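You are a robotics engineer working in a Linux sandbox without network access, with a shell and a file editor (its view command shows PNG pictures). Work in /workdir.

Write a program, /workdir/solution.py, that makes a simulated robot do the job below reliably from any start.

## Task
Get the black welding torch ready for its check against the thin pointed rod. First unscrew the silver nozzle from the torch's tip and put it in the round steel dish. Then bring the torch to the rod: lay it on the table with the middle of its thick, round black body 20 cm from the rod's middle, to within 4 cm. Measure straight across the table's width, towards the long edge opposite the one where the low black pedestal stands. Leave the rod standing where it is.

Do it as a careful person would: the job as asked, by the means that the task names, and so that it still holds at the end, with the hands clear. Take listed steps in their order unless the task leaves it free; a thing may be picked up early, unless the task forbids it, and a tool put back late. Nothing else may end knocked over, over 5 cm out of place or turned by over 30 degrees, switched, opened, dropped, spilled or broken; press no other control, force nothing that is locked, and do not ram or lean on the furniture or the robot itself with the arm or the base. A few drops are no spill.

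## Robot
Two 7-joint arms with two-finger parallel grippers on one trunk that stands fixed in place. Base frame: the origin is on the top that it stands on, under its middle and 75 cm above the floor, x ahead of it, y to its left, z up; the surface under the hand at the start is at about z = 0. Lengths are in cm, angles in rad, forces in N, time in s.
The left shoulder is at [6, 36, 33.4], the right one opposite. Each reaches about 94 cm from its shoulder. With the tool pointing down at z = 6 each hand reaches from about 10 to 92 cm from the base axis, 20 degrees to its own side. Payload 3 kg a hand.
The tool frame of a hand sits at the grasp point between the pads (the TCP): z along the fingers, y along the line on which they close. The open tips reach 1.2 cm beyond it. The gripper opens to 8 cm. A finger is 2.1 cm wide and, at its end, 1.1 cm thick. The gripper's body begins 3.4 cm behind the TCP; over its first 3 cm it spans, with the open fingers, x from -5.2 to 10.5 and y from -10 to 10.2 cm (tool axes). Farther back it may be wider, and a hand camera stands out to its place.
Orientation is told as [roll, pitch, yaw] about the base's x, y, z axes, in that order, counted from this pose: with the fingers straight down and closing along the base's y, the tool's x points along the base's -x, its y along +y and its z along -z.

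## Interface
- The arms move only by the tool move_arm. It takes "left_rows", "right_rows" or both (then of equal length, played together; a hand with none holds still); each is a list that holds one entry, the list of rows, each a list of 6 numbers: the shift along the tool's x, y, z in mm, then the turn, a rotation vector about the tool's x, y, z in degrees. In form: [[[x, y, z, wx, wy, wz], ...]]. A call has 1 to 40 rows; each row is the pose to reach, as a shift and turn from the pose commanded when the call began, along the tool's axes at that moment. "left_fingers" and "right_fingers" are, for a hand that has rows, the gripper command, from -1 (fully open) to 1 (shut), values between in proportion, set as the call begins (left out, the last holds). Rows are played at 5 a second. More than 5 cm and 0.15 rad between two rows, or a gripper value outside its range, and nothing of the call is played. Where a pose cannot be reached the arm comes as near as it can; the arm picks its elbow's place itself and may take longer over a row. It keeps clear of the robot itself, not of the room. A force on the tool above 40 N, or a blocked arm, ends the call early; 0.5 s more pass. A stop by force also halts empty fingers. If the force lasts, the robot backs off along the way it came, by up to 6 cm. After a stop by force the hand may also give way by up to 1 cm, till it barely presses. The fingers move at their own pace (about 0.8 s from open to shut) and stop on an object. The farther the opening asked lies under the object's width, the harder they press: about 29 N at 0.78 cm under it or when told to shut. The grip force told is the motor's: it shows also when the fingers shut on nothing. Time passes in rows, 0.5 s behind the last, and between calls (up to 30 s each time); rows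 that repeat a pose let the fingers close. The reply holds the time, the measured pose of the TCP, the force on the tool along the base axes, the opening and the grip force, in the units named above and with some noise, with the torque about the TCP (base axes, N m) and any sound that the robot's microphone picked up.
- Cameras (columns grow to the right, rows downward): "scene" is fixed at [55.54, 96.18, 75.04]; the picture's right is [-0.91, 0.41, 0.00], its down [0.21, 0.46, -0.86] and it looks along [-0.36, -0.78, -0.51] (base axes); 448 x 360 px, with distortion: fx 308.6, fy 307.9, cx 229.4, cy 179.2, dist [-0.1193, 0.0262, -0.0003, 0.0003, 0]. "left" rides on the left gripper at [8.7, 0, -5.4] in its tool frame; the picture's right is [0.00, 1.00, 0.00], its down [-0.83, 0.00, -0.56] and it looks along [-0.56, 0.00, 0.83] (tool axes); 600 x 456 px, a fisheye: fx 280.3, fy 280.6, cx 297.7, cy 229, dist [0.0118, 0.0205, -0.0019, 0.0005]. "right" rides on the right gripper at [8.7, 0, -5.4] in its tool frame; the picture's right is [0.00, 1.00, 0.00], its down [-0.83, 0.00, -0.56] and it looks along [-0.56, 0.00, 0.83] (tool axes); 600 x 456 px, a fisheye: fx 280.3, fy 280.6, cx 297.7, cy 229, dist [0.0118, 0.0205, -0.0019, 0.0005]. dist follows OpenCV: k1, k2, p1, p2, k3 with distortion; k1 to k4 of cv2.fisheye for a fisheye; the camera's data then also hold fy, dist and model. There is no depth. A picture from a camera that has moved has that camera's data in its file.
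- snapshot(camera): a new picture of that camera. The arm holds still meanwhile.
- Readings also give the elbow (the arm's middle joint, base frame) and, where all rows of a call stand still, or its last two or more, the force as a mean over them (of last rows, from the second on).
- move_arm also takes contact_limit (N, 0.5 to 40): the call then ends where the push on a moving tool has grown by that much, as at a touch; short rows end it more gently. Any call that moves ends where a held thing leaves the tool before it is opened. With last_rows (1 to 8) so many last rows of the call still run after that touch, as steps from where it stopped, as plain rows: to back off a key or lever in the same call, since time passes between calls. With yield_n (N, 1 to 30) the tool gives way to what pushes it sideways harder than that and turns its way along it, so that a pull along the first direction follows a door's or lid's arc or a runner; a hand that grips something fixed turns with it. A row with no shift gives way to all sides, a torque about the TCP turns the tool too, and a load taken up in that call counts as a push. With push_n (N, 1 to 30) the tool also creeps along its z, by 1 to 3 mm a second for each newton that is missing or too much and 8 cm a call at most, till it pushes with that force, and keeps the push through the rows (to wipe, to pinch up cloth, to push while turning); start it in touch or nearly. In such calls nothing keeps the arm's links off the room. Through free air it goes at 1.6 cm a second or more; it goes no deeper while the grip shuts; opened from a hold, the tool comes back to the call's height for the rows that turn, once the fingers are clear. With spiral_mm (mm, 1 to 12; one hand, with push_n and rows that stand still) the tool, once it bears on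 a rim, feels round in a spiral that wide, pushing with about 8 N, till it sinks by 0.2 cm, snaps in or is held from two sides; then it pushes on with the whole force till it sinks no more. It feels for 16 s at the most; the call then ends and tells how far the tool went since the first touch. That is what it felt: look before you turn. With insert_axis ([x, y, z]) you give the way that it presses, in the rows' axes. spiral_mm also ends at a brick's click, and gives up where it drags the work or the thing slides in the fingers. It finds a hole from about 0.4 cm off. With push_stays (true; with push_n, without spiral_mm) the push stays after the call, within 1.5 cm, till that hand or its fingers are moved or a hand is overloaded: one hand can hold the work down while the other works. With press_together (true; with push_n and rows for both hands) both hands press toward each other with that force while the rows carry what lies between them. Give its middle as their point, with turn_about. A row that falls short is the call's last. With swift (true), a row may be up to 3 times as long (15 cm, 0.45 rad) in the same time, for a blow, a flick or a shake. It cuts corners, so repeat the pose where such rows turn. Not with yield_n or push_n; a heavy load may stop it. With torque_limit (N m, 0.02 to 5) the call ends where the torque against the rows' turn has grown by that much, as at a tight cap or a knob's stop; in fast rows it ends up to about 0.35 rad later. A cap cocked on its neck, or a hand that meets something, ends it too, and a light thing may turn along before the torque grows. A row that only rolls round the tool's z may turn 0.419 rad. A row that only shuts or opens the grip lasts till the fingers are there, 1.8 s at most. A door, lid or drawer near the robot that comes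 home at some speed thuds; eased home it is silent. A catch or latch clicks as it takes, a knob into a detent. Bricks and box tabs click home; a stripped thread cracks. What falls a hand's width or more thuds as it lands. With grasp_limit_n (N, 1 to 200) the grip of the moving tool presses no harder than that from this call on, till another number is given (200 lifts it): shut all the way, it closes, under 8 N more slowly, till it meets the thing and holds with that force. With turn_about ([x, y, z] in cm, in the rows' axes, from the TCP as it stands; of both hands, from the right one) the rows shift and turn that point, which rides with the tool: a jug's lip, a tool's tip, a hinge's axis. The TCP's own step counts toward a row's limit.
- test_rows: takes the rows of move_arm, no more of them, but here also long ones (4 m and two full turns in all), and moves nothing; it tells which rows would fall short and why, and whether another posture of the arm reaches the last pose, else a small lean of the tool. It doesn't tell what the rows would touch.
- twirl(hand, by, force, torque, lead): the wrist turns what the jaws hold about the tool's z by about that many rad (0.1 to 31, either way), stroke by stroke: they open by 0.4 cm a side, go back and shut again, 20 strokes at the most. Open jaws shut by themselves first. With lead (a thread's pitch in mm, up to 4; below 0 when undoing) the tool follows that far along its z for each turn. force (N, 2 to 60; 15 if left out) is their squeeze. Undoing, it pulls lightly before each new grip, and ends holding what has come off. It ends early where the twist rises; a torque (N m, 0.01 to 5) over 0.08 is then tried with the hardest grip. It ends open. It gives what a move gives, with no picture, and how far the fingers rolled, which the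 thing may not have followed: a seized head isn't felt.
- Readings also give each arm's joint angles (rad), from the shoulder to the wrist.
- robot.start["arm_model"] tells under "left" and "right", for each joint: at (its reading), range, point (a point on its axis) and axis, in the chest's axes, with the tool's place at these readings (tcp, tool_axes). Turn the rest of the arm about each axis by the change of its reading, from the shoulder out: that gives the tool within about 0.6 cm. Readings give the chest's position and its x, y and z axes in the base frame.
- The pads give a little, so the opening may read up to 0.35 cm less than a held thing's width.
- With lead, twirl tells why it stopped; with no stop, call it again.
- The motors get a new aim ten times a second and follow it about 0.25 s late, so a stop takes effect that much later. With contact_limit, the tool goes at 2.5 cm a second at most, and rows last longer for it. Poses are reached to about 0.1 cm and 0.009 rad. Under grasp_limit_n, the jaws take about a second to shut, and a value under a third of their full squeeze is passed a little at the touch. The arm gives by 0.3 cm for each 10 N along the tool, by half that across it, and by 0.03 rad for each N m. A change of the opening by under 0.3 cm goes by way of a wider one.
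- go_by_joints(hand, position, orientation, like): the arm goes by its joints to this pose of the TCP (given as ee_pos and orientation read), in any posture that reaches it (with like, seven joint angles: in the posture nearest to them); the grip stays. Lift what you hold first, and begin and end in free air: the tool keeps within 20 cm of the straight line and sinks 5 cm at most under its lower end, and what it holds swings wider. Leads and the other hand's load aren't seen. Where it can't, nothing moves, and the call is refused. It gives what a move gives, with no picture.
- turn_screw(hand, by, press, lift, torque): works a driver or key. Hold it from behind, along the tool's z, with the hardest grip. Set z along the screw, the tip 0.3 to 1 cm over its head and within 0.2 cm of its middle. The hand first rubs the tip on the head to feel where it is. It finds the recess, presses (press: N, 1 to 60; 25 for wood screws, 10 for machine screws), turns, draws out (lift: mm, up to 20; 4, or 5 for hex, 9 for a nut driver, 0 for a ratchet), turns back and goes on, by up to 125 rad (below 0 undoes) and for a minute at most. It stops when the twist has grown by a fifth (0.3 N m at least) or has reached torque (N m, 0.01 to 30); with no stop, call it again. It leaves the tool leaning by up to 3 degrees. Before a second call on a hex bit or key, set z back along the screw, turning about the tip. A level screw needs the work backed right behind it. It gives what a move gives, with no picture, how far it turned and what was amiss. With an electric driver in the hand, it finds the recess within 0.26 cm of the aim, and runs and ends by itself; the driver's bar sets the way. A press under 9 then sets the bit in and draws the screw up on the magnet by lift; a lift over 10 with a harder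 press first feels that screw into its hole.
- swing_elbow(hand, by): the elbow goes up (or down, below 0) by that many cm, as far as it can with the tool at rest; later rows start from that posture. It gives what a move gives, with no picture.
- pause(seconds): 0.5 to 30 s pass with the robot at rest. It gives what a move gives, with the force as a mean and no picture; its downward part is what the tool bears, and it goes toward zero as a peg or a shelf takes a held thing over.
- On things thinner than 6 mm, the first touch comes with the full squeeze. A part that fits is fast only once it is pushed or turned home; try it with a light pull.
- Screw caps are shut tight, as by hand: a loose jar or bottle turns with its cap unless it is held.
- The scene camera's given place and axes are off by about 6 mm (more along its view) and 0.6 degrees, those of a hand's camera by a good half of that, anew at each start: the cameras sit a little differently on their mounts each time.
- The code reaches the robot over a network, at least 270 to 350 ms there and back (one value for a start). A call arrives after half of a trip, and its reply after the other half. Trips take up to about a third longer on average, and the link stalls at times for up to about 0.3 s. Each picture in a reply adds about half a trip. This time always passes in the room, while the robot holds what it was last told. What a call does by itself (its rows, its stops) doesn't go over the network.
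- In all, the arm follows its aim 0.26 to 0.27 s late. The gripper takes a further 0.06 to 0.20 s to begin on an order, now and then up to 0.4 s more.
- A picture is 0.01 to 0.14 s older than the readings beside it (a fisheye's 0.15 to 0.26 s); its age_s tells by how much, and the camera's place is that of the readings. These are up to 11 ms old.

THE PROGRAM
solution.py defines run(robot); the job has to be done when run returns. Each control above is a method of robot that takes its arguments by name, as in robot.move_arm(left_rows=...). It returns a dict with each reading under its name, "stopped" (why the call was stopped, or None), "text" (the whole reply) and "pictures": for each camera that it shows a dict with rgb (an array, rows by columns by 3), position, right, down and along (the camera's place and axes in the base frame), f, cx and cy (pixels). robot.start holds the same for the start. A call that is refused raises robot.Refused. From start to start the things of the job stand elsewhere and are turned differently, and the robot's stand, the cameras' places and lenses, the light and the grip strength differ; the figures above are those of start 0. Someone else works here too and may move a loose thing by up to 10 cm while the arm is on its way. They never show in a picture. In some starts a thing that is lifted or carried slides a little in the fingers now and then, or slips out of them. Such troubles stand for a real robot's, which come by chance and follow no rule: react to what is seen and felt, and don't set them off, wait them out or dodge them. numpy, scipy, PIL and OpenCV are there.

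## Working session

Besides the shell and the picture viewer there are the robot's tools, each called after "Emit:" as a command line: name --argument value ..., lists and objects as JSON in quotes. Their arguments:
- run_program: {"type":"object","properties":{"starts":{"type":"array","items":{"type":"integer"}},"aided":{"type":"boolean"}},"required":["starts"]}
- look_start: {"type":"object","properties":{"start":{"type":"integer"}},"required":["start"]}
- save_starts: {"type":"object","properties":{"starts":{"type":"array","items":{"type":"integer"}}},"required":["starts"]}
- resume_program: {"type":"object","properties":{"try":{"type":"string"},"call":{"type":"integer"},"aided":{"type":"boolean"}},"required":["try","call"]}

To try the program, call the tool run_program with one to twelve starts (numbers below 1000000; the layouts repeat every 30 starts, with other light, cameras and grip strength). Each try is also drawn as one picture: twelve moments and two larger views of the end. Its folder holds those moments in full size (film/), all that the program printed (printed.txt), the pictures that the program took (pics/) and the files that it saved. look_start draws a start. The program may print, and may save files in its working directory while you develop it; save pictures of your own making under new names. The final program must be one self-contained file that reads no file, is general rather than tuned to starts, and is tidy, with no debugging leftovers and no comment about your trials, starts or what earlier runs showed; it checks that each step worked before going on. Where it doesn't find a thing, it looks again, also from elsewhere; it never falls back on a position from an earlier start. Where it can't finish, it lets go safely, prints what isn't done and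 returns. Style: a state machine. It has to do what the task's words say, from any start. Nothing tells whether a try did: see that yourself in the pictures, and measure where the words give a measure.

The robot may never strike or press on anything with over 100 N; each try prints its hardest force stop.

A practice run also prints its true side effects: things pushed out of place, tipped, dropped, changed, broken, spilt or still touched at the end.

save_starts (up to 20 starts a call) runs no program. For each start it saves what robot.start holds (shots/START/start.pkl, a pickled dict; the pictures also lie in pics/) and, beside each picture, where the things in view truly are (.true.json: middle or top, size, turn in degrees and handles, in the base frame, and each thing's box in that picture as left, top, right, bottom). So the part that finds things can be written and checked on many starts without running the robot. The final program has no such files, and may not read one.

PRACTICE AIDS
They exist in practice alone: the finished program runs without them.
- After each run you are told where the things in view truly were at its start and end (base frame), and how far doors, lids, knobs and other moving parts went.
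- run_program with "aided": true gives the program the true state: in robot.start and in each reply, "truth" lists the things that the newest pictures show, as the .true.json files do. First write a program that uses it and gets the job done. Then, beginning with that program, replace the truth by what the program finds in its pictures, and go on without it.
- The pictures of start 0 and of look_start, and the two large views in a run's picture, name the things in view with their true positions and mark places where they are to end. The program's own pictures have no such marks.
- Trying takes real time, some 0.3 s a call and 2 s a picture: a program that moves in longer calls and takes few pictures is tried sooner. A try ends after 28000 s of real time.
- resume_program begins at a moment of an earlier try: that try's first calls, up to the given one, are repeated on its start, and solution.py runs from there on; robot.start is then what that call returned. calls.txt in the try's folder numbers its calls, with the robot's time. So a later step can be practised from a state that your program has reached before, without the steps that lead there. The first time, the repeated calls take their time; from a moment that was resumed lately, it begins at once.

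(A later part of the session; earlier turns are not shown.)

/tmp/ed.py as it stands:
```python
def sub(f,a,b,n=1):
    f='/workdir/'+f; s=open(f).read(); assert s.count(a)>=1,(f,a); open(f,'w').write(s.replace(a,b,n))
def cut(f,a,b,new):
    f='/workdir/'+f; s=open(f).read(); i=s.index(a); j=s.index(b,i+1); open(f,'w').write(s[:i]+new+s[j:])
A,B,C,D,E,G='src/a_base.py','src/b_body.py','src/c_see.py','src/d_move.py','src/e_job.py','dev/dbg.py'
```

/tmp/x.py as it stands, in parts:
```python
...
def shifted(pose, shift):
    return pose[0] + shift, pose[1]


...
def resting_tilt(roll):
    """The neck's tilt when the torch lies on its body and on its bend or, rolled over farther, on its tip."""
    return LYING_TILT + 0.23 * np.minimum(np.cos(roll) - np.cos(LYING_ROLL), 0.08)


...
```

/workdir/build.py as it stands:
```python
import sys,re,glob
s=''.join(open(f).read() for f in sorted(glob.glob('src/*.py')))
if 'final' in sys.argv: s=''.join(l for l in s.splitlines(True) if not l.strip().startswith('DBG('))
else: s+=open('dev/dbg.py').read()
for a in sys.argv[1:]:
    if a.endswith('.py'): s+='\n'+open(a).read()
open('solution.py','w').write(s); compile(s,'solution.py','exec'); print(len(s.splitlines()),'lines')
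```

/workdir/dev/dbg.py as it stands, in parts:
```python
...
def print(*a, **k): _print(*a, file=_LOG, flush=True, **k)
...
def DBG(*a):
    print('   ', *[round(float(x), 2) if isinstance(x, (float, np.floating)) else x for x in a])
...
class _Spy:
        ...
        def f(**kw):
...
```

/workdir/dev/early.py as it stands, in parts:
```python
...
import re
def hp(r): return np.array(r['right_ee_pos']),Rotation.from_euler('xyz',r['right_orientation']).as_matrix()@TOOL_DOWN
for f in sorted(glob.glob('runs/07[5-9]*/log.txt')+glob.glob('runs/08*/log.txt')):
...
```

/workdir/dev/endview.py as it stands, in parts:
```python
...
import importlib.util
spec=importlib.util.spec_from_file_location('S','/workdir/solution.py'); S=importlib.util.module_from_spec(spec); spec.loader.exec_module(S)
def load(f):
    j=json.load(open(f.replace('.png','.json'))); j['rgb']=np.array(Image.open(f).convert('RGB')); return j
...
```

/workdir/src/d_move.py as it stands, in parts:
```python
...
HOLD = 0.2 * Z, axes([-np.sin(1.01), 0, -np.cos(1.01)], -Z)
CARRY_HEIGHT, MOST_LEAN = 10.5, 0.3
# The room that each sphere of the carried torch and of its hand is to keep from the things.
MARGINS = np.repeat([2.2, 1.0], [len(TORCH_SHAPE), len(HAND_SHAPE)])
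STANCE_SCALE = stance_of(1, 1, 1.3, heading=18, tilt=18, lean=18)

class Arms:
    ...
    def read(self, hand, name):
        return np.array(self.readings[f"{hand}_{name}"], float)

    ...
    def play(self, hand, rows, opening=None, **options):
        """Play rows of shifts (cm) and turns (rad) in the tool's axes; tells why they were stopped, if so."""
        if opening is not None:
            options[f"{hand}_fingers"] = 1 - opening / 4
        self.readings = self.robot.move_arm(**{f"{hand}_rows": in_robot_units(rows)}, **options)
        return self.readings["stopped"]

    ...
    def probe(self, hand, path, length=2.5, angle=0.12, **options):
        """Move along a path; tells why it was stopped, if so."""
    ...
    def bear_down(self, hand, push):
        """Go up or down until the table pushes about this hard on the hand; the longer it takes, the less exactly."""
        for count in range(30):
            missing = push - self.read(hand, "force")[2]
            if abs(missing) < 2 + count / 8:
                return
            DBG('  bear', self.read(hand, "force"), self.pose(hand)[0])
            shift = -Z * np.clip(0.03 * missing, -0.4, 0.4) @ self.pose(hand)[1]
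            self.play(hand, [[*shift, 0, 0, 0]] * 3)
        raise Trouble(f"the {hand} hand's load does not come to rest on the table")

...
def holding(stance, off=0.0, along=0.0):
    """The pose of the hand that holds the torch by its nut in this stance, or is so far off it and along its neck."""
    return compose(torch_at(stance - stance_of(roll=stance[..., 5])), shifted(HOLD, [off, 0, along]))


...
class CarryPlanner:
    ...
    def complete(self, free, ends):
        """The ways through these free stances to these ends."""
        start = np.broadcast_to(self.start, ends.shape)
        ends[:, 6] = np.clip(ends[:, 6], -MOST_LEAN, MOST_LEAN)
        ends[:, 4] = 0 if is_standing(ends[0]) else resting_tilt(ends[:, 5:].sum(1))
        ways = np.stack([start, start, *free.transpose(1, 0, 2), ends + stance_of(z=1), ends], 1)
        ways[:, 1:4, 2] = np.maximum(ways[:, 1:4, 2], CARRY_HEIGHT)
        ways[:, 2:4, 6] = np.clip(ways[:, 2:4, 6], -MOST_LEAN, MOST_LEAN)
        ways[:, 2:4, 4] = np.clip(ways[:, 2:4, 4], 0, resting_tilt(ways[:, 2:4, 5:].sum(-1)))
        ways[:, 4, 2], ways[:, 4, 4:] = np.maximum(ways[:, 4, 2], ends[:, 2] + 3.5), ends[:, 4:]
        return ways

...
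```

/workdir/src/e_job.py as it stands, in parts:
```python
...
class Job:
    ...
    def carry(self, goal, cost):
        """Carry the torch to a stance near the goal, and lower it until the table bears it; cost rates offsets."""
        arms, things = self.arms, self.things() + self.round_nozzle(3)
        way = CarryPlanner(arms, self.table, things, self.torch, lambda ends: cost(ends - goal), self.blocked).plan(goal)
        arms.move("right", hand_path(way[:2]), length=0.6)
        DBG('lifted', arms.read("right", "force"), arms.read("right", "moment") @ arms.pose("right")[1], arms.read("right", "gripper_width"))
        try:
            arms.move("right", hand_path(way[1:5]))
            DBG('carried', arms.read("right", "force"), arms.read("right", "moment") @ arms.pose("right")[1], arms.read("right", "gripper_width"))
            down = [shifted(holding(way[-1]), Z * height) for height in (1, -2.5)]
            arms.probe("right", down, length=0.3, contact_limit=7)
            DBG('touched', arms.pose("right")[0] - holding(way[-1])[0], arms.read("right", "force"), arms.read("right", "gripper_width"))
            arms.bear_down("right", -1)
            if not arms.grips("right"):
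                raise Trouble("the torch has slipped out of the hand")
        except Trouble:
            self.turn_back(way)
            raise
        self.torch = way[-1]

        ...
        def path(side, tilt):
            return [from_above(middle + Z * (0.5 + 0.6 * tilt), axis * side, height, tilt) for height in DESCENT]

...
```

View /workdir/v/a.png

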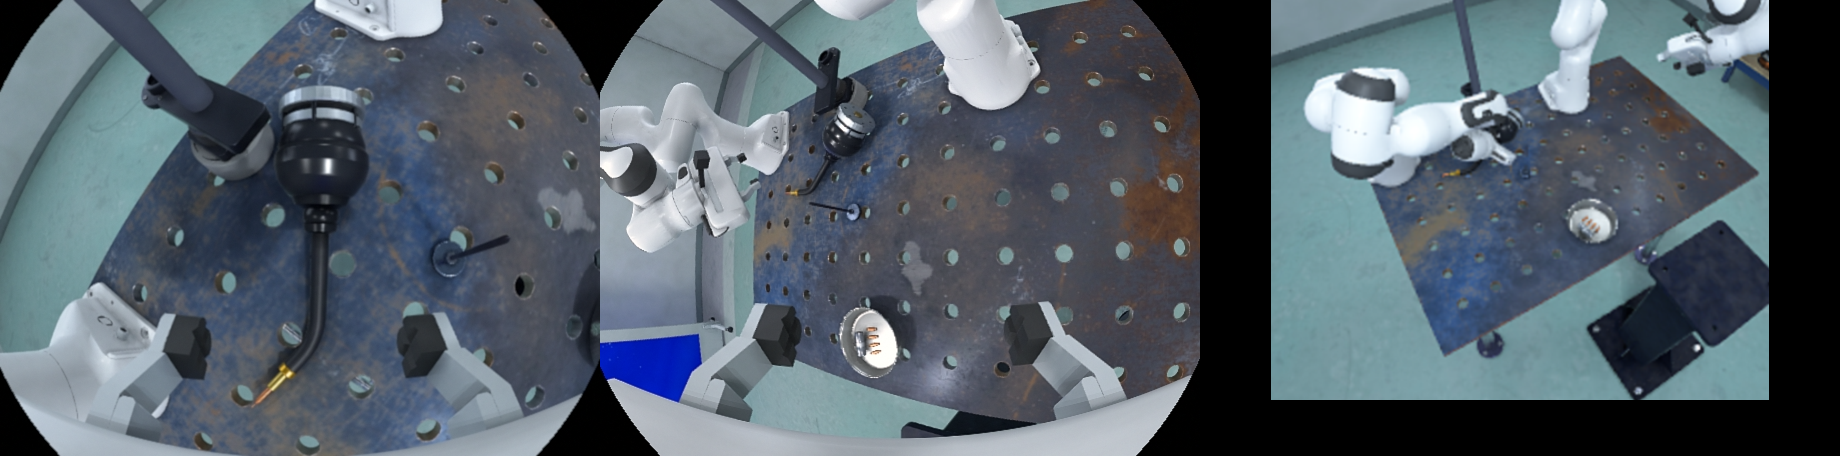

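```bash
cd /workdir && cat > solution.py <<'EOF'
import numpy as np
from scipy.spatial.transform import Rotation
D=np.diag([-1.,1,-1])
def run(robot):
    S={'r':robot.pause(seconds=0.5)}
    def pose(): r=S['r']; return np.array(r['right_ee_pos']),Rotation.from_euler('xyz',r['right_orientation']).as_matrix()@D
    def go(P,R,step=0.5,hold=0,**o):
        p,r=pose(); d=(P-p)@r; w=Rotation.from_matrix(r.T@R).as_rotvec(); n=int(max(np.linalg.norm(d)/step,np.linalg.norm(w)/0.05))+1
        rows=[[*(d*10*k/n),*np.degrees(w*k/n)] for k in range(1,n+1)]; rows+=[rows[-1]]*hold
        S['r']=robot.move_arm(right_rows=[rows],**o); return S['r']['stopped']
    import pickle
    o=ORI; R0=Rotation.from_euler('xyz',o).as_matrix()@D; P0=np.array([14.16,-2.95,3.52])
    go(P0+[0,0,2.5],R0,1.0)
    rz=lambda a:Rotation.from_rotvec([0,0,a]).as_matrix()
    side=np.array([np.cos(-1.23+np.pi/2),np.sin(-1.23+np.pi/2),0])
    for dx,dy,dh,dt in ((0,0,0,0),(0,0,0,-0.05),(0,0,0,0.05),(2,0,0,0),(5,0,0,0),(0,2,0,0),(0,0,0.12,0),(0,0,0,0)):
        P=P0+[dx,dy,0]; R=Rotation.from_rotvec(side*dt).as_matrix()@rz(dh)@R0
        go(P+[0,0,2],R); go(P+[0,0,0.9],R); out=[]
        for k in range(12):
            p,r=pose(); s=go(p-[0,0,0.2],r,hold=2); f=S['r']['right_force']
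            out.append('%.2f:%s%.0f'%(pose()[0][2],'!' if s else '',f[2]))
            if f[2]>5 or sum('!' in x for x in out)>2: break
        print(dx,dy,dh,dt,' '.join(out),np.round(S['r']['right_moment'],2),S['r']['right_gripper_width'])
        p,r=pose(); go(p+[0,0,2],r)
EOF
python3 - <<'EOF'
import pickle
L=pickle.load(open('/workdir/runs/093_start605/log.pkl','rb'))
o=[r['right_orientation'] for n,_,r in L['calls'] if n==154][0]
s=open('/workdir/solution.py').read().replace('ORI',repr(list(map(float,o))))
open('/workdir/solution.py','w').write(s); print(o)
EOF
cp solution.py dev/s_spike.py; sed -n 152,156p runs/093_start605/calls.txt
```

```text
[-0.004, 0.75, -1.232]
152 338.6 s move_arm
153 341.1 s move_arm
154 348.8 s move_arm
155 349.9 s move_arm
156 351.1 s move_arm
```

Emit:
resume_program --try "093_start605" --call 153 --aided true

```text
start 605: the program ran to its end; ended at 473 s after 90 calls; force stops 5, the hardest at 40 N; side effects: torch is still touched; picture: runs/096_start605/film.png
truly, at the start (base frame, cm): welding torch middle [51.9, -21.4, 3.9], turned -19.0 degrees; gas nozzle middle [47.4, -5.9, 1.1], turned -19.0 degrees; steel parts dish middle [57.5, 8.6, 2.1], turned -80.0 degrees; welding table top top [30.0, 15.0, 0.0], turned -90.0 degrees; contact tip middle [58.4, 8.8, 1.7], turned 20.0 degrees; contact tip middle [56.7, 8.5, 1.7], turned 15.0 degrees; contact tip middle [60.1, 9.1, 1.7], turned 25.0 degrees; contact tip middle [55.0, 8.2, 1.7], turned 10.0 degrees; thin pointed rod middle [29.7, 2.1, 6.9], turned -78.0 degrees
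truly, at the end (base frame, cm): welding torch middle [11.7, -6.3, 5.3], turned 158.0 degrees; gas nozzle middle [58.5, 5.8, 2.4], turned -79.0 degrees; steel parts dish middle [57.5, 8.6, 2.1], turned -80.0 degrees; welding table top top [30.0, 15.0, 0.0], turned -90.0 degrees; thin pointed rod middle [29.7, 2.1, 6.9], turned -78.0 degrees; contact tip middle [55.0, 8.2, 1.7], turned 10.0 degrees; contact tip middle [56.7, 8.5, 1.7], turned 15.0 degrees
0 0 0 0 4.20:-13 4.02:-11 3.83:-12 3.62:-12 3.49:-12 3.46:2 3.45:10 [-0.39 -0.01  0.16] 3.63
0 0 0 -0.05 4.24:-12 4.03:-13 3.84:-12 3.78:-11 3.70:-1 3.55:3 3.60:!-12 3.56:-4 3.46:1 3.46:12 [-0.01  0.03 -0.03] 3.63
0 0 0 0.05 4.13:-12 3.98:-13 3.83:-6 3.70:-6 3.57:-6 3.45:!-12 3.43:-8 3.43:9 [-0.68 -0.08 -0.25] 3.61
2 0 0 0 4.16:-11 3.95:-12 3.79:-12 3.64:-12 3.48:-12 3.46:-1 3.47:10 [-0.96 -0.18 -0.08] 3.61
5 0 0 0 4.19:-12 4.04:-12 3.88:-11 3.68:-13 3.46:-2 3.46:5 3.46:16 [-0.64  0.01 -0.29] 3.61
0 2 0 0 4.05:-12 3.91:-12 3.76:-12 3.50:-12 3.48:-9 3.48:!-11 3.44:-4 3.44:8 [-0.41 -0.13  0.15] 3.63
0 0 0.12 0 4.09:-13 3.88:-12 3.75:-12 3.52:-13 3.45:!-13 3.44:-6 3.44:1 3.43:14 [-0.65 -0.2   0.36] 3.63
0 0 0 0 4.14:-12 3.90:-13 3.75:-13 3.52:-12 3.48:4 3.48:!-12 3.47:-9 3.46:3 3.46:8 [-0.39 -0.07  0.08] 3.63
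```

```bash
cd /workdir && python3 - <<'EOF'
import glob,re,os,collections,numpy as np
D=collections.defaultdict(list)
for d in sorted(glob.glob('runs/07[1-9]*')+glob.glob('runs/0[89]*')):
    if not os.path.exists(d+'/log.txt'): continue
    s=open(d+'/log.txt').read()
    if '== lay_torch' not in s: continue
    s=s[s.index('== lay_torch'):]
    m=re.search(r'touched \[(.*?)\] \[(.*?)\]',s)
    if not m: continue
    c=re.findall(r'carry .*\]\] \[(.*?)\]',s[:m.start()])
    if not c: continue
    lean=float(c[-1].split()[6]); z=float(m[1].split()[2]); f=float(m[2].split()[2])
    D[int(d.split('start')[1])%30].append('%.2f(%.1f,%d)'%(z,lean,f))
for l in sorted(D): print(l,*D[l])
EOF
```

```text
0 4.60(-0.1,-12) 0.13(0.0,-10) 0.05(-0.3,-9) 0.26(0.2,-10)
1 -0.18(0.0,-13) 1.20(-0.0,-10) 0.13(-0.0,-11)
2 2.31(0.0,-10) 0.67(0.0,-11) -0.29(-0.0,-12) 0.02(-0.0,-9)
3 0.10(-0.0,-8)
4 0.23(-0.0,-8)
5 0.40(0.0,-12) -0.19(-0.1,-3) -0.15(0.1,-11) -0.10(0.0,-11) -0.12(-0.0,-12) 0.23(-0.0,3) 0.04(0.0,-12) 0.00(-0.1,-11) -0.12(-0.0,-12)
6 0.31(0.0,-1)
7 0.60(0.0,-11) 0.46(-0.0,-10)
8 -0.22(0.0,-12) 1.82(-0.0,-9)
9 -0.33(0.2,-5) 0.88(0.0,-8)
10 1.17(0.0,-12)
11 1.21(0.0,-12) 0.51(-0.0,-9) 0.68(-0.0,-9)
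12 -0.11(-0.1,-13)
13 1.47(0.0,-7) 1.89(0.0,-8) 0.29(0.3,-10) 1.13(0.0,-11) 0.23(0.0,-7) -0.09(0.1,-11)
14 0.36(0.0,-11) 0.24(0.0,-9) 0.70(0.0,-11) 0.09(0.0,-10)
15 -0.01(0.0,-10)
16 1.24(0.0,-12) -0.51(0.0,-13) 2.06(-0.0,-10)
17 0.10(0.1,-12)
18 2.21(0.0,-9)
19 -0.28(0.0,-11) 0.04(0.0,-12)
20 2.84(0.0,-11)
21 0.16(0.0,-8) 0.32(0.0,-12) 1.40(-0.0,-11) 1.20(0.0,-9) 0.10(-0.0,-10)
22 0.05(0.3,-9) 0.13(0.3,-9) 0.29(0.3,-9) 0.08(0.3,-8) 0.09(0.2,-8) 0.16(0.2,-9) 1.00(0.0,-10) 0.01(0.1,-9)
23 3.06(0.0,-1) 0.87(0.0,-10) 0.33(0.0,-10)
24 -0.35(0.0,-9) 0.14(0.0,-10)
25 0.11(0.0,-12) 0.01(0.0,-10)
26 0.62(-0.0,-10) 0.55(0.0,-12)
27 0.82(0.0,-11) 0.07(0.0,-9)
28 0.14(0.0,-10) -0.34(0.0,-10)
29 0.32(0.1,-11) 0.36(0.1,-10)
```

```bash
cd /workdir && cat > /tmp/e4.py <<'EOF'
exec(open('/tmp/ed.py').read())
sub(D,"CARRY_HEIGHT, MOST_LEAN = 10.5, 0.3\n","CARRY_HEIGHT, MOST_LEAN = 10.5, 0.3\n# The torch is laid down with its neck raised by this much, so that its body touches first.\nNECK_RAISE = 0.06\n")
sub(D,"else resting_tilt(ends[:, 5:].sum(1))","else resting_tilt(ends[:, 5:].sum(1)) - NECK_RAISE")
sub(D,'''            self.play(hand, [[*shift, 0, 0, 0]] * 3)
''','''            if self.play(hand, [[*shift, 0, 0, 0]] * 3):
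                return
''')
sub(E,'''            down = [shifted(holding(way[-1]), Z * height) for height in (1, -2.5)]
            arms.probe("right", down, length=0.3, contact_limit=7)
''','''            if not arms.probe("right", [holding(way[-2])], length=0.4, contact_limit=7):
                arms.probe("right", [shifted(holding(way[-1]), Z * -2.5)], length=0.15, contact_limit=7)
''')
EOF
python3 /tmp/e4.py; python3 build.py
```

```text
1438 lines
```

Emit:
run_program --starts '[605,695,725,755,712,703,720]' --aided true

```text
start 605: the program ran to its end; ended at 350 s after 152 calls; force stops 0; side effects: none; picture: runs/097_start605/film.png
truly, at the start (base frame, cm): welding torch middle [51.9, -21.4, 3.9], turned -19.0 degrees; gas nozzle middle [47.4, -5.9, 1.1], turned -19.0 degrees; steel parts dish middle [57.5, 8.6, 2.1], turned -80.0 degrees; welding table top top [30.0, 15.0, 0.0], turned -90.0 degrees; contact tip middle [58.4, 8.8, 1.7], turned 20.0 degrees; contact tip middle [56.7, 8.5, 1.7], turned 15.0 degrees; contact tip middle [60.1, 9.1, 1.7], turned 25.0 degrees; contact tip middle [55.0, 8.2, 1.7], turned 10.0 degrees; thin pointed rod middle [29.7, 2.1, 6.9], turned -78.0 degrees
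truly, at the end (base frame, cm): welding torch middle [13.0, -6.0, 3.8], turned 166.0 degrees; gas nozzle middle [58.5, 5.6, 2.4], turned -80.0 degrees; steel parts dish middle [57.5, 8.6, 2.1], turned -80.0 degrees; welding table top top [30.0, 15.0, 0.0], turned -90.0 degrees; thin pointed rod middle [29.7, 2.1, 6.9], turned -78.0 degrees
    check [12.22  3.22  4.9  -1.1   1.76  1.41  0.  ] [29.62  2.25  0.  ] 2.84

start 695: the program ran to its end; ended at 333 s after 145 calls; force stops 0; side effects: none; picture: runs/097_start695/film.png
truly, at the start (base frame, cm): welding torch middle [51.9, -21.4, 3.9], turned -19.0 degrees; gas nozzle middle [47.4, -5.9, 1.1], turned -19.0 degrees; steel parts dish middle [57.5, 8.6, 2.1], turned -80.0 degrees; welding table top top [30.0, 15.0, 0.0], turned -90.0 degrees; contact tip middle [60.1, 9.1, 1.7], turned 25.0 degrees; contact tip middle [58.4, 8.8, 1.7], turned 20.0 degrees; contact tip middle [56.7, 8.5, 1.7], turned 15.0 degrees; contact tip middle [55.0, 8.2, 1.7], turned 10.0 degrees
truly, at the end (base frame, cm): welding torch middle [13.0, -5.9, 4.6], turned 163.0 degrees; gas nozzle middle [58.6, 5.9, 2.4], turned -81.0 degrees; steel parts dish middle [57.5, 8.6, 2.1], turned -80.0 degrees; welding table top top [30.0, 15.0, 0.0], turned -90.0 degrees; thin pointed rod middle [29.7, 2.1, 6.9], turned -78.0 degrees
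    check [12.16  3.38  4.9  -1.15  1.78  1.12  0.  ] [29.53  2.32  0.  ] 2.86

start 725: the program ran to its end; ended at 338 s after 142 calls; force stops 0; side effects: none; picture: runs/097_start725/film.png
truly, at the start (base frame, cm): welding torch middle [51.9, -21.4, 3.9], turned -19.0 degrees; gas nozzle middle [47.4, -5.9, 1.1], turned -19.0 degrees; steel parts dish middle [57.5, 8.6, 2.1], turned -80.0 degrees; welding table top top [30.0, 15.0, 0.0], turned -90.0 degrees; contact tip middle [55.0, 8.2, 1.7], turned 10.0 degrees; contact tip middle [56.7, 8.5, 1.7], turned 15.0 degrees; contact tip middle [58.4, 8.8, 1.7], turned 20.0 degrees; contact tip middle [60.1, 9.1, 1.7], turned 25.0 degrees; thin pointed rod middle [29.7, 2.1, 6.9], turned -78.0 degrees
truly, at the end (base frame, cm): welding torch middle [12.7, -6.2, 3.8], turned 165.0 degrees; gas nozzle middle [58.6, 5.7, 2.4], turned -80.0 degrees; steel parts dish middle [57.5, 8.6, 2.1], turned -80.0 degrees; welding table top top [30.0, 15.0, 0.0], turned -90.0 degrees; thin pointed rod middle [29.7, 2.1, 6.9], turned -78.0 degrees
    check [11.93  2.91  4.9  -1.12  1.76  1.42  0.  ] [29.66  2.24  0.  ] 2.64

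start 755: the program ran to its end; ended at 535 s after 213 calls; force stops 0; side effects: none; picture: runs/097_start755/film.png
truly, at the start (base frame, cm): welding torch middle [51.9, -21.4, 3.9], turned -19.0 degrees; gas nozzle middle [47.4, -5.9, 1.1], turned -19.0 degrees; steel parts dish middle [57.5, 8.6, 2.1], turned -80.0 degrees; welding table top top [30.0, 15.0, 0.0], turned -90.0 degrees; contact tip middle [55.0, 8.2, 1.7], turned 10.0 degrees; contact tip middle [56.7, 8.5, 1.7], turned 15.0 degrees; contact tip middle [58.4, 8.8, 1.7], turned 20.0 degrees; contact tip middle [60.1, 9.1, 1.7], turned 25.0 degrees; thin pointed rod middle [29.7, 2.1, 6.9], turned -78.0 degrees
truly, at the end (base frame, cm): welding torch middle [17.9, -3.0, 7.4], turned 80.0 degrees; gas nozzle middle [59.1, 4.9, 2.4], turned 106.0 degrees; steel parts dish middle [58.1, 8.6, 2.1], turned -70.0 degrees; welding table top top [30.0, 15.0, 0.0], turned -90.0 degrees; thin pointed rod middle [29.7, 2.1, 6.9], turned -78.0 degrees
    SOUND 135 heard: thud
Trouble: the right arm was stopped: stopped in row 8 (right hand): the held thing left the tool; the commanded
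Trouble: the right hand does not get round the torch's nut
    SOUND 177 heard: thud
Trouble: the right arm was stopped: stopped in row 8 (right hand): the held thing left the tool; the commanded
    check [11.87  3.48  4.9   5.18  1.76 -1.44  0.  ] [29.76  2.06  0.  ] 2.52

start 712: the program ran to its end; ended at 343 s after 147 calls; force stops 0; side effects: none; picture: runs/097_start712/film.png
truly, at the start (base frame, cm): welding torch middle [46.9, -21.4, 3.9], turned -19.0 degrees; gas nozzle middle [42.4, -5.9, 1.1], turned -19.0 degrees; steel parts dish middle [43.8, 23.9, 2.1], turned 155.0 degrees; welding table top top [25.0, 15.0, 0.0], turned -90.0 degrees; contact tip middle [42.7, 21.5, 1.7], turned -100.0 degrees; contact tip middle [43.4, 23.1, 1.7], turned -105.0 degrees; contact tip middle [44.1, 24.6, 1.7], turned -110.0 degrees; contact tip middle [44.9, 26.2, 1.7], turned -115.0 degrees; thin pointed rod middle [22.6, 10.4, 6.9], turned -78.0 degrees
truly, at the end (base frame, cm): welding torch middle [11.0, 4.9, 3.8], turned -147.0 degrees; gas nozzle middle [47.1, 22.7, 2.4], turned -25.0 degrees; steel parts dish middle [43.8, 23.9, 2.1], turned 155.0 degrees; welding table top top [25.0, 15.0, 0.0], turned -90.0 degrees; thin pointed rod middle [22.6, 10.4, 6.9], turned -78.0 degrees; contact tip middle [42.7, 21.5, 1.7], turned -100.0 degrees; contact tip middle [43.4, 23.1, 1.7], turned -105.0 degrees; contact tip middle [44.9, 26.2, 1.7], turned -115.0 degrees; contact tip middle [44.1, 24.6, 1.7], turned -110.0 degrees
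    check [ 4.   10.47  4.9  -0.2   1.74  1.49  0.  ] [22.45 10.49  0.  ] 1.57

start 703: the program ran to its end; ended at 338 s after 146 calls; force stops 0; side effects: none; picture: runs/097_start703/film.png
truly, at the start (base frame, cm): welding torch middle [51.9, -21.4, 3.9], turned -19.0 degrees; gas nozzle middle [47.4, -5.9, 1.1], turned -19.0 degrees; steel parts dish middle [54.0, 33.3, 2.1], turned -44.0 degrees; contact tip middle [52.3, 31.5, 1.7], turned 46.0 degrees; contact tip middle [53.4, 32.7, 1.7], turned 51.0 degrees; contact tip middle [54.6, 34.0, 1.7], turned 56.0 degrees; contact tip middle [55.8, 35.2, 1.7], turned 61.0 degrees; thin pointed rod middle [32.4, 22.0, 6.9], turned -78.0 degrees
truly, at the end (base frame, cm): welding torch middle [20.9, 15.6, 3.8], turned -140.0 degrees; gas nozzle middle [56.1, 31.9, 2.4], turned -45.0 degrees; steel parts dish middle [54.1, 33.3, 2.1], turned -44.0 degrees; welding table top top [30.0, 15.0, 0.0], turned -90.0 degrees; thin pointed rod middle [32.4, 22.0, 6.9], turned -78.0 degrees; contact tip middle [52.3, 31.5, 1.7], turned 46.0 degrees; contact tip middle [53.5, 32.7, 1.7], turned 51.0 degrees; contact tip middle [54.7, 33.9, 1.7], turned 56.0 degrees
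    check [13.14 20.25  4.9  -0.08  1.74  1.52  0.  ] [32.14 21.96  0.  ] 1.86

start 720: the program ran to its end; ended at 341 s after 143 calls; force stops 0; side effects: none; picture: runs/097_start720/film.png
truly, at the start (base frame, cm): welding torch middle [48.3, -3.2, 3.9], turned 26.0 degrees; gas nozzle middle [34.1, 4.6, 1.1], turned 26.0 degrees; steel parts dish middle [20.8, 23.2, 2.1], turned 100.0 degrees; welding table top top [7.1, 7.1, 0.0], turned -45.0 degrees; contact tip middle [23.2, 23.6, 1.7], turned -170.0 degrees
truly, at the end (base frame, cm): welding torch middle [-7.1, -14.1, 3.2], turned 42.0 degrees; gas nozzle middle [22.9, 25.5, 2.4], turned -139.0 degrees; steel parts dish middle [20.8, 23.2, 2.1], turned 100.0 degrees; welding table top top [7.1, 7.1, 0.0], turned -45.0 degrees; thin pointed rod middle [15.5, -5.9, 6.9], turned -33.0 degrees
    check [  0.62 -18.19   4.9    3.05   1.7    1.67   0.  ] [15.25 -5.8   0.  ] 1.97
```

```bash
cd /workdir && sed -n '/== lay_torch/,$p' runs/097_start755/log.txt | cut -c1-190 | grep -v "  fit\|table \|reach\|test\|rolls" | head -60; for s in 605 695 725 712 703 720; do sed -n '/== lay_torch/,$p' runs/097_start$s/log.txt | grep "touched\|bear" | tr '\n' ' '; echo; done
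```

```text
== lay_torch call 127 t 279.9
    carry [[53.2, -29.4, 10.5, 3.4, 0.1], [30.6, -11.7, 10.5, 5.5, 0.4], [15.0, 4.2, 8.4, 5.1, 1.7]] [12.02  2.52  4.9   4.97  1.72  1.42 -0.12] score -13.13 135
    carry [[35.4, -33.0, 10.5, 3.3, 0.1], [22.5, -5.3, 11.3, 5.3, 0.0], [21.6, 4.7, 8.4, 5.0, 1.7]] [11.64  2.7   4.9   5.1   1.69  1.42  0.02] score -14.26 69
    carry [[32.8, -27.7, 12.5, 3.2, 0.1], [19.1, -0.3, 12.6, 5.3, 0.0], [17.6, 5.2, 8.4, 5.0, 1.7]] [12.07  2.76  4.9   5.12  1.7   1.42 -0.01] score -14.06 120
    carry [[55.3, -13.3, 20.2, 1.2, 0.4], [33.8, 19.0, 21.3, -0.0, 1.3], [17.7, 15.4, 21.9, -1.1, 1.7]] [12.07  2.89  4.9  -1.18  1.69  1.42  0.03] score -14.24 122
    lifted [ -0.1  -0.2 -13.1] [ 0.01 -0.02  0.03] 3.63
    stop 135 move_arm stopped in row 8 (right hand): the held thing left the tool; the commanded pose is now the
    SOUND 135 heard: thud
Trouble: the right arm was stopped: stopped in row 8 (right hand): the held thing left the tool; the commanded pose is now the measured one
== recover call 135 t 324.2
== survey call 137 t 328.7
      TRUE welding torch [48.1 14.3  2.8] 72.0 110
== take_torch call 146 t 341.4
    sight [41.87 20.61  4.9   5.19  1.76 -1.72  0.3 ] 0.48 moved [-0.   -0.09  0.   -0.  ]
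    sight [41.74 20.53  4.9   5.2   1.76 -1.72  0.3 ] 0.56 moved [-0.13 -0.08  0.    0.01]
    stop 153 move_arm stopped in row 17 (right hand): the force on the tool changed by as much as was asked; the
    at nut [-0.3  -0.18  1.64] [-1.  -0.5  0. ]
Trouble: the right hand does not get round the torch's nut
== recover call 153 t 363.6
    back off right [0.6, 0.7, 1.4, 6.2]
== survey call 157 t 376.5
== take_torch call 166 t 389.5
    sight [41.85 20.45  4.9   5.16  1.64 -1.95  0.  ] 0.53 moved [ 0.07  0.13  0.   -0.01]
    sight [41.83 20.4   4.9   5.07  1.64 -1.95  0.  ] 0.47 moved [-0.02 -0.05  0.   -0.09]
    at nut [ 0.06 -0.24  0.09] [-0.4  0.2 -1.2]
    shut [-1.11  2.1  -1.06] 3.62 20.8
== lay_torch call 174 t 414.4
    carry [[42.7, 13.0, 21.8, 5.2, 1.6], [24.6, 7.5, 20.7, 4.6, 1.7], [17.5, 8.4, 14.5, 4.6, 1.6]] [12.1   2.56  4.9   5.13  1.58 -1.95  0.  ] score -12.62 173
    lifted [  0.3  -0.6 -12.6] [-0.02 -0.77  0.02] 3.62
    stop 177 move_arm stopped in row 8 (right hand): the held thing left the tool; the commanded pose is now the
    SOUND 177 heard: thud
Trouble: the right arm was stopped: stopped in row 8 (right hand): the held thing left the tool; the commanded pose is now the measured one
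== recover call 177 t 430.7
    back off right [0.0, 0.0, 0.0, 0.0]
== survey call 181 t 441.7
      TRUE welding torch [48.   3.3  5.4] 76.0 73
      TRUE gas nozzle [59.1  4.9  2.4] 105.0 90
      TRUE steel parts dish [58.2  8.5  2.1] -71.0 0
== take_torch call 190 t 454.3
    sight [41.61  9.71  4.9   5.23  1.76 -1.42  0.  ] 0.6 moved [-0.    0.05  0.    0.  ]
    sight [41.52  9.67  4.9   5.24  1.76 -1.42  0.  ] 0.54 moved [-0.09 -0.04  0.    0.01]
    at nut [0.2  0.23 0.15] [ 0.4 -1.4  2.8]
    shut [ 0.65 -1.3  -2.28] 3.66 20.8
== lay_torch call 198 t 480.4
    carry [[33.2, 21.9, 19.5, 5.7, 1.7], [21.4, 8.2, 19.3, 5.3, 1.1], [17.4, 14.0, 18.4, 4.9, 1.7]] [12.01  3.19  4.9   5.16  1.7  -1.42 -0.02] score -13.19 217
    lifted [ -0.2   0.6 -12.2] [-0.01 -0.75 -0.  ] 3.63
    carried [ -0.3  -1.2 -12.9] [-0.04 -0.71  0.  ] 3.63
    stop 203 move_arm stopped in row 2 (right hand): the force on the tool changed by as much as was asked; the 
    touched [ 0.08 -0.04  1.21] [-0.6 -5.5 -4.6] 3.63
      bear [-0.6 -5.5 -4.6] [14.93 -2.75  5.29]
      bear [ 0.1 -3.5  4.7] [14.99 -2.73  5.49]
      bear [ 1.  -0.7  2.9] [14.99 -2.69  5.53]
    back off right [0.0, 0.0, 0.1, 0.1]
== check call 210 t 533.0
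      TRUE welding torch [17.9 -3.   7.4] 80.0 61
    sight [11.87  3.48  4.9   5.18  1.76 -1.44  0.  ] 0.63 moved [-0.14  0.29  0.    0.02]
    check [11.87  3.48  4.9   5.18  1.76 -1.44  0.  ] [29.76  2.06  0.  ] 2.52
    touched [ 0.19 -0.1  -0.07] [ -0.1  -0.1 -12.5] 3.65       bear [ -0.1  -0.1 -12.5] [15.03 -2.39  3.97]       bear [ 1.8 -2.2 -4.2] [15.01 -2.39  3.85]       bear [ 0.8  0.5 -3.8] [15.04 -2.4   3.81]       bear [ 1.5 -0.7  2.6] [15.05 -2.42  3.76] 
    touched [ 0.18 -0.04 -0.11] [ 1.7 -1.1 -9.9] 3.61       bear [ 1.7 -1.1 -9.9] [14.77 -2.41  3.82]       bear [ 1.6  1.5 -3.7] [14.71 -2.43  3.77] 
    touched [-0.1   0.04  0.58] [  0.2   0.4 -12.5] 3.62       bear [  0.2   0.4 -12.5] [14.72 -2.55  4.62] 
    touched [ 0.03 -0.03  0.84] [  0.5   0.3 -11.2] 3.59       bear [  0.5   0.3 -11.2] [9.31 8.58 5.  ] 
    touched [ 0.1   0.16 -0.03] [  1.   -1.3 -10.8] 3.65       bear [  1.   -1.3 -10.8] [18.95 19.04  4.17]       bear [ 0.3  2.  -3.6] [19.   18.99  4.09] 
    touched [-0.07  0.1   0.12] [ -0.9   0.3 -12.4] 3.6       bear [ -0.9   0.3 -12.4] [ -5.32 -17.97   4.55] 
```

```bash
cd /workdir && python3 build.py final && grep -c "DBG\|truth\|open(\|pickle" solution.py; awk 'length>125' solution.py | wc -l; cp solution.py /tmp/final_098.py; rm -rf /tmp/src_098; cp -r src /tmp/src_098
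```

```text
1357 lines
0
0
```

Emit:
run_program --starts '[786,787,788,789,790,791,792,793,794,795,796,797]'

```text
start 786: the program ran to its end; ended at 382 s after 163 calls; force stops 0; side effects: none; picture: runs/098_start786/film.png
truly, at the start (base frame, cm): welding torch middle [51.9, -26.4, 3.9], turned -19.0 degrees; gas nozzle middle [47.4, -10.9, 1.1], turned -19.0 degrees; steel parts dish middle [43.0, 18.5, 2.1], turned 103.0 degrees; welding table top top [30.0, 10.0, 0.0], turned -90.0 degrees; contact tip middle [45.4, 19.1, 1.7], turned -167.0 degrees; contact tip middle [43.8, 18.7, 1.7], turned -162.0 degrees; contact tip middle [42.1, 18.3, 1.7], turned -157.0 degrees; contact tip middle [40.5, 17.9, 1.7], turned -152.0 degrees; thin pointed rod middle [31.1, 4.1, 6.9], turned -78.0 degrees
truly, at the end (base frame, cm): welding torch middle [12.9, -5.2, 3.8], turned 164.0 degrees; gas nozzle middle [44.1, 15.6, 2.4], turned -75.0 degrees; steel parts dish middle [43.2, 18.2, 2.1], turned 102.0 degrees; welding table top top [30.0, 10.0, 0.0], turned -90.0 degrees; thin pointed rod middle [31.1, 4.1, 6.9], turned -78.0 degrees; contact tip middle [40.6, 17.7, 1.7], turned -153.0 degrees; contact tip middle [42.3, 18.0, 1.7], turned -158.0 degrees; contact tip middle [43.9, 18.4, 1.7], turned -163.0 degrees; contact tip middle [45.6, 18.8, 1.7], turned -168.0 degrees

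start 787: the program ran to its end; ended at 346 s after 147 calls; force stops 0; side effects: none; picture: runs/098_start787/film.png
truly, at the start (base frame, cm): welding torch middle [51.9, -26.4, 3.9], turned -19.0 degrees; gas nozzle middle [47.4, -10.9, 1.1], turned -19.0 degrees; steel parts dish middle [55.3, 32.3, 2.1], turned 152.0 degrees; welding table top top [30.0, 10.0, 0.0], turned -90.0 degrees; contact tip middle [54.1, 30.0, 1.7], turned -103.0 degrees; contact tip middle [54.9, 31.5, 1.7], turned -108.0 degrees; contact tip middle [55.7, 33.0, 1.7], turned -113.0 degrees; contact tip middle [56.5, 34.5, 1.7], turned -118.0 degrees; thin pointed rod middle [37.5, 3.0, 6.9], turned -78.0 degrees
truly, at the end (base frame, cm): welding torch middle [24.4, 8.8, 3.8], turned -69.0 degrees; gas nozzle middle [58.4, 30.8, 2.4], turned -30.0 degrees; steel parts dish middle [55.3, 32.3, 2.1], turned 152.0 degrees; welding table top top [30.0, 10.0, 0.0], turned -90.0 degrees; thin pointed rod middle [37.5, 3.0, 6.9], turned -78.0 degrees; contact tip middle [55.7, 33.0, 1.7], turned -113.0 degrees; contact tip middle [54.9, 31.5, 1.7], turned -108.0 degrees; contact tip middle [56.5, 34.5, 1.7], turned -118.0 degrees; contact tip middle [54.1, 30.0, 1.7], turned -103.0 degrees

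start 788: the program ran to its end; ended at 348 s after 147 calls; force stops 0; side effects: none; picture: runs/098_start788/film.png
truly, at the start (base frame, cm): welding torch middle [51.9, -21.4, 3.9], turned -19.0 degrees; gas nozzle middle [47.4, -5.9, 1.1], turned -19.0 degrees; steel parts dish middle [42.9, 43.0, 2.1], turned 178.0 degrees; welding table top top [30.0, 15.0, 0.0], turned -90.0 degrees; thin pointed rod middle [31.0, -11.7, 6.9], turned -78.0 degrees
truly, at the end (base frame, cm): welding torch middle [19.9, -7.7, 3.8], turned -81.0 degrees; gas nozzle middle [46.3, 43.3, 2.4], turned 1.0 degrees; steel parts dish middle [42.9, 43.0, 2.1], turned 178.0 degrees; welding table top top [30.0, 15.0, 0.0], turned -90.0 degrees; thin pointed rod middle [31.0, -11.7, 6.9], turned -78.0 degrees; contact tip middle [42.8, 40.4, 1.7], turned -77.0 degrees; contact tip middle [42.9, 42.1, 1.7], turned -82.0 degrees; contact tip middle [42.9, 43.8, 1.7], turned -87.0 degrees; contact tip middle [43.0, 45.5, 1.7], turned -92.0 degrees

start 789: the program ran to its end; ended at 345 s after 142 calls; force stops 0; side effects: none; picture: runs/098_start789/film.png
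truly, at the start (base frame, cm): welding torch middle [51.9, -26.4, 3.9], turned -19.0 degrees; gas nozzle middle [47.4, -10.9, 1.1], turned -19.0 degrees; steel parts dish middle [60.2, 2.4, 2.1], turned -84.0 degrees; welding table top top [30.0, 10.0, 0.0], turned -90.0 degrees; contact tip middle [61.1, 2.5, 1.7], turned 16.0 degrees; contact tip middle [59.4, 2.3, 1.7], turned 11.0 degrees; contact tip middle [62.8, 2.7, 1.7], turned 21.0 degrees; contact tip middle [57.7, 2.1, 1.7], turned 6.0 degrees; thin pointed rod middle [28.8, 14.4, 6.9], turned -78.0 degrees
truly, at the end (base frame, cm): welding torch middle [13.7, 6.1, 3.8], turned -168.0 degrees; gas nozzle middle [61.1, -0.7, 2.4], turned -86.0 degrees; steel parts dish middle [60.2, 2.4, 2.1], turned -84.0 degrees; welding table top top [30.0, 10.0, 0.0], turned -90.0 degrees; thin pointed rod middle [28.8, 14.4, 6.9], turned -78.0 degrees

start 790: the program ran to its end; ended at 385 s after 156 calls; force stops 0; side effects: none; picture: runs/098_start790/film.png
truly, at the start (base frame, cm): welding torch middle [51.9, -31.4, 3.9], turned -19.0 degrees; gas nozzle middle [47.4, -15.9, 1.1], turned -19.0 degrees; steel parts dish middle [40.3, 37.4, 2.1], turned -74.0 degrees; welding table top top [30.0, 5.0, 0.0], turned -90.0 degrees; thin pointed rod middle [39.9, -1.8, 6.9], turned -78.0 degrees; contact tip middle [42.8, 38.1, 1.7], turned 31.0 degrees; contact tip middle [41.2, 37.7, 1.7], turned 26.0 degrees; contact tip middle [39.5, 37.2, 1.7], turned 21.0 degrees
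truly, at the end (base frame, cm): welding torch middle [23.3, 4.8, 3.8], turned -44.0 degrees; gas nozzle middle [41.5, 34.9, 2.4], turned -75.0 degrees; steel parts dish middle [40.3, 37.4, 2.1], turned -74.0 degrees; welding table top top [30.0, 5.0, 0.0], turned -90.0 degrees; thin pointed rod middle [39.9, -1.8, 6.9], turned -78.0 degrees; contact tip middle [42.8, 38.1, 1.7], turned 31.0 degrees; contact tip middle [41.2, 37.7, 1.7], turned 26.0 degrees; contact tip middle [39.5, 37.2, 1.7], turned 21.0 degrees; contact tip middle [37.9, 36.7, 1.7], turned 16.0 degrees

start 791: the program ran to its end; ended at 681 s after 282 calls; force stops 0; side effects: torch was dropped, not set down; picture: runs/098_start791/film.png
truly, at the start (base frame, cm): welding torch middle [51.9, -31.4, 3.9], turned -19.0 degrees; gas nozzle middle [47.4, -15.9, 1.1], turned -19.0 degrees; steel parts dish middle [50.8, 13.8, 2.1], turned -68.0 degrees; welding table top top [30.0, 5.0, 0.0], turned -90.0 degrees; contact tip middle [53.2, 14.8, 1.7], turned 37.0 degrees; contact tip middle [51.6, 14.1, 1.7], turned 32.0 degrees; contact tip middle [50.1, 13.5, 1.7], turned 27.0 degrees; contact tip middle [48.5, 12.8, 1.7], turned 22.0 degrees; thin pointed rod middle [37.6, -1.1, 6.9], turned -78.0 degrees
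truly, at the end (base frame, cm): welding torch middle [43.4, -7.6, 4.6], turned -90.0 degrees; gas nozzle middle [52.1, 11.1, 2.4], turned -70.0 degrees; steel parts dish middle [50.8, 13.7, 2.1], turned -68.0 degrees; welding table top top [30.0, 5.0, 0.0], turned -90.0 degrees
Trouble: the right arm was stopped: stopped in row 40 (right hand): the held thing left the tool; the commanded pose is now the measured one
Trouble: the right arm finds no free way
Trouble: the right arm finds no free way
Trouble: the right arm finds no free way
Trouble: the right arm finds no free way
Trouble: the right arm finds no free way
Trouble: the right arm finds no free way
Trouble: the right arm finds no free way
Trouble: the right arm finds no free way
Trouble: the right arm finds no free way
Trouble: the right arm finds no free way
Trouble: the right arm finds no free way
Not done: the torch does not lie at its place by the rod.

start 792: the program ran to its end; ended at 349 s after 147 calls; force stops 0; side effects: none; picture: runs/098_start792/film.png
truly, at the start (base frame, cm): welding torch middle [46.9, -26.4, 3.9], turned -19.0 degrees; gas nozzle middle [42.4, -10.9, 1.1], turned -19.0 degrees; steel parts dish middle [56.0, 31.8, 2.1], turned -65.0 degrees; welding table top top [25.0, 10.0, 0.0], turned -90.0 degrees; contact tip middle [53.7, 30.8, 1.7], turned 25.0 degrees; contact tip middle [55.3, 31.5, 1.7], turned 30.0 degrees; contact tip middle [56.8, 32.2, 1.7], turned 35.0 degrees; contact tip middle [58.4, 32.9, 1.7], turned 40.0 degrees; thin pointed rod middle [25.8, -13.5, 6.9], turned -78.0 degrees
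truly, at the end (base frame, cm): welding torch middle [15.2, -12.4, 3.8], turned -104.0 degrees; gas nozzle middle [58.5, 29.8, 2.4], turned -65.0 degrees; steel parts dish middle [56.0, 31.8, 2.1], turned -65.0 degrees; welding table top top [25.0, 10.0, 0.0], turned -90.0 degrees; thin pointed rod middle [25.8, -13.5, 6.9], turned -78.0 degrees; contact tip middle [53.7, 30.8, 1.7], turned 25.0 degrees; contact tip middle [55.3, 31.5, 1.7], turned 30.0 degrees; contact tip middle [56.8, 32.2, 1.7], turned 35.0 degrees; contact tip middle [58.4, 32.9, 1.7], turned 40.0 degrees

start 793: the program ran to its end; ended at 367 s after 153 calls; force stops 0; side effects: none; picture: runs/098_start793/film.png
truly, at the start (base frame, cm): welding torch middle [51.9, -21.4, 3.9], turned -19.0 degrees; gas nozzle middle [47.4, -5.9, 1.1], turned -19.0 degrees; steel parts dish middle [54.0, 33.3, 2.1], turned -44.0 degrees; welding table top top [30.0, 15.0, 0.0], turned -90.0 degrees; contact tip middle [52.3, 31.5, 1.7], turned 46.0 degrees; contact tip middle [53.5, 32.7, 1.7], turned 51.0 degrees; contact tip middle [54.6, 33.9, 1.7], turned 56.0 degrees; contact tip middle [55.8, 35.2, 1.7], turned 61.0 degrees; thin pointed rod middle [32.4, 22.0, 6.9], turned -78.0 degrees
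truly, at the end (base frame, cm): welding torch middle [20.7, 15.9, 3.8], turned -137.0 degrees; gas nozzle middle [56.2, 31.3, 2.4], turned -45.0 degrees; steel parts dish middle [54.0, 33.3, 2.1], turned -44.0 degrees; welding table top top [30.0, 15.0, 0.0], turned -90.0 degrees; contact tip middle [52.3, 31.5, 1.7], turned 46.0 degrees; contact tip middle [53.5, 32.7, 1.7], turned 51.0 degrees; contact tip middle [54.6, 33.9, 1.7], turned 56.0 degrees; contact tip middle [55.8, 35.2, 1.7], turned 61.0 degrees

start 794: the program ran to its end; ended at 351 s after 148 calls; force stops 0; side effects: none; picture: runs/098_start794/film.png
truly, at the start (base frame, cm): welding torch middle [51.9, -26.4, 3.9], turned -19.0 degrees; gas nozzle middle [47.4, -10.9, 1.1], turned -19.0 degrees; steel parts dish middle [52.1, 45.6, 2.1], turned 154.0 degrees; welding table top top [30.0, 10.0, 0.0], turned -90.0 degrees; thin pointed rod middle [34.1, -2.2, 6.9], turned -78.0 degrees; contact tip middle [51.0, 43.3, 1.7], turned -101.0 degrees
truly, at the end (base frame, cm): welding torch middle [19.8, 5.3, 3.8], turned -55.0 degrees; gas nozzle middle [55.4, 44.9, 2.4], turned -25.0 degrees; steel parts dish middle [52.1, 45.6, 2.1], turned 154.0 degrees; welding table top top [30.0, 10.0, 0.0], turned -90.0 degrees; thin pointed rod middle [34.1, -2.2, 6.9], turned -78.0 degrees; contact tip middle [51.0, 43.3, 1.7], turned -101.0 degrees; contact tip middle [51.7, 44.8, 1.7], turned -106.0 degrees; contact tip middle [52.5, 46.3, 1.7], turned -111.0 degrees; contact tip middle [53.2, 47.8, 1.7], turned -116.0 degrees

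start 795: the program ran to its end; ended at 342 s after 151 calls; force stops 0; side effects: none; picture: runs/098_start795/film.png
truly, at the start (base frame, cm): welding torch middle [51.9, -21.4, 3.9], turned -19.0 degrees; gas nozzle middle [47.4, -5.9, 1.1], turned -19.0 degrees; steel parts dish middle [55.4, 22.9, 2.1], turned 105.0 degrees; welding table top top [30.0, 15.0, 0.0], turned -90.0 degrees; thin pointed rod middle [47.3, 11.8, 6.9], turned -78.0 degrees; contact tip middle [52.9, 22.2, 1.7], turned -150.0 degrees; contact tip middle [54.5, 22.7, 1.7], turned -155.0 degrees; contact tip middle [56.2, 23.1, 1.7], turned -160.0 degrees; contact tip middle [57.8, 23.6, 1.7], turned -165.0 degrees
truly, at the end (base frame, cm): welding torch middle [33.0, 18.5, 3.8], turned -59.0 degrees; gas nozzle middle [54.8, 26.1, 2.4], turned -75.0 degrees; steel parts dish middle [55.4, 22.9, 2.1], turned 105.0 degrees; welding table top top [30.0, 15.0, 0.0], turned -90.0 degrees; thin pointed rod middle [47.3, 11.8, 6.9], turned -78.0 degrees; contact tip middle [52.9, 22.2, 1.7], turned -150.0 degrees; contact tip middle [54.5, 22.7, 1.7], turned -155.0 degrees; contact tip middle [56.2, 23.1, 1.7], turned -160.0 degrees; contact tip middle [57.8, 23.6, 1.7], turned -165.0 degrees

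start 796: the program ran to its end; ended at 352 s after 150 calls; force stops 0; side effects: none; picture: runs/098_start796/film.png
truly, at the start (base frame, cm): welding torch middle [51.9, -31.4, 3.9], turned -19.0 degrees; gas nozzle middle [47.4, -15.9, 1.1], turned -19.0 degrees; steel parts dish middle [28.5, 28.7, 2.1], turned 125.0 degrees; welding table top top [30.0, 5.0, 0.0], turned -90.0 degrees; thin pointed rod middle [40.2, -8.2, 6.9], turned -78.0 degrees
truly, at the end (base frame, cm): welding torch middle [27.0, -2.5, 5.5], turned -69.0 degrees; gas nozzle middle [30.0, 26.7, 2.4], turned -52.0 degrees; steel parts dish middle [28.5, 28.7, 2.1], turned 125.0 degrees; welding table top top [30.0, 5.0, 0.0], turned -90.0 degrees; thin pointed rod middle [40.2, -8.2, 6.9], turned -78.0 degrees; contact tip middle [26.4, 27.2, 1.7], turned -130.0 degrees; contact tip middle [27.8, 28.2, 1.7], turned -135.0 degrees; contact tip middle [29.2, 29.2, 1.7], turned -140.0 degrees; contact tip middle [30.3, 30.5, 1.7], turned -145.0 degrees

start 797: the program ran to its end; ended at 348 s after 142 calls; force stops 0; side effects: none; picture: runs/098_start797/film.png
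truly, at the start (base frame, cm): welding torch middle [51.9, -26.4, 3.9], turned -19.0 degrees; gas nozzle middle [47.4, -10.9, 1.1], turned -19.0 degrees; steel parts dish middle [45.4, 12.5, 2.1], turned -137.0 degrees; welding table top top [30.0, 10.0, 0.0], turned -90.0 degrees; contact tip middle [47.2, 10.6, 1.7], turned -32.0 degrees; contact tip middle [46.0, 11.8, 1.7], turned -37.0 degrees; contact tip middle [44.9, 13.1, 1.7], turned -42.0 degrees; contact tip middle [43.7, 14.3, 1.7], turned -47.0 degrees; thin pointed rod middle [31.6, -4.6, 6.9], turned -78.0 degrees
truly, at the end (base frame, cm): welding torch middle [19.3, 2.4, 3.8], turned -61.0 degrees; gas nozzle middle [48.2, 14.1, 2.4], turned 16.0 degrees; steel parts dish middle [45.4, 12.5, 2.1], turned -137.0 degrees; welding table top top [30.0, 10.0, 0.0], turned -90.0 degrees; thin pointed rod middle [31.6, -4.6, 6.9], turned -78.0 degrees; contact tip middle [43.7, 14.3, 1.7], turned -47.0 degrees; contact tip middle [44.9, 13.1, 1.7], turned -42.0 degrees; contact tip middle [46.0, 11.8, 1.7], turned -37.0 degrees; contact tip middle [47.1, 10.4, 1.7], turned -31.0 degrees
```

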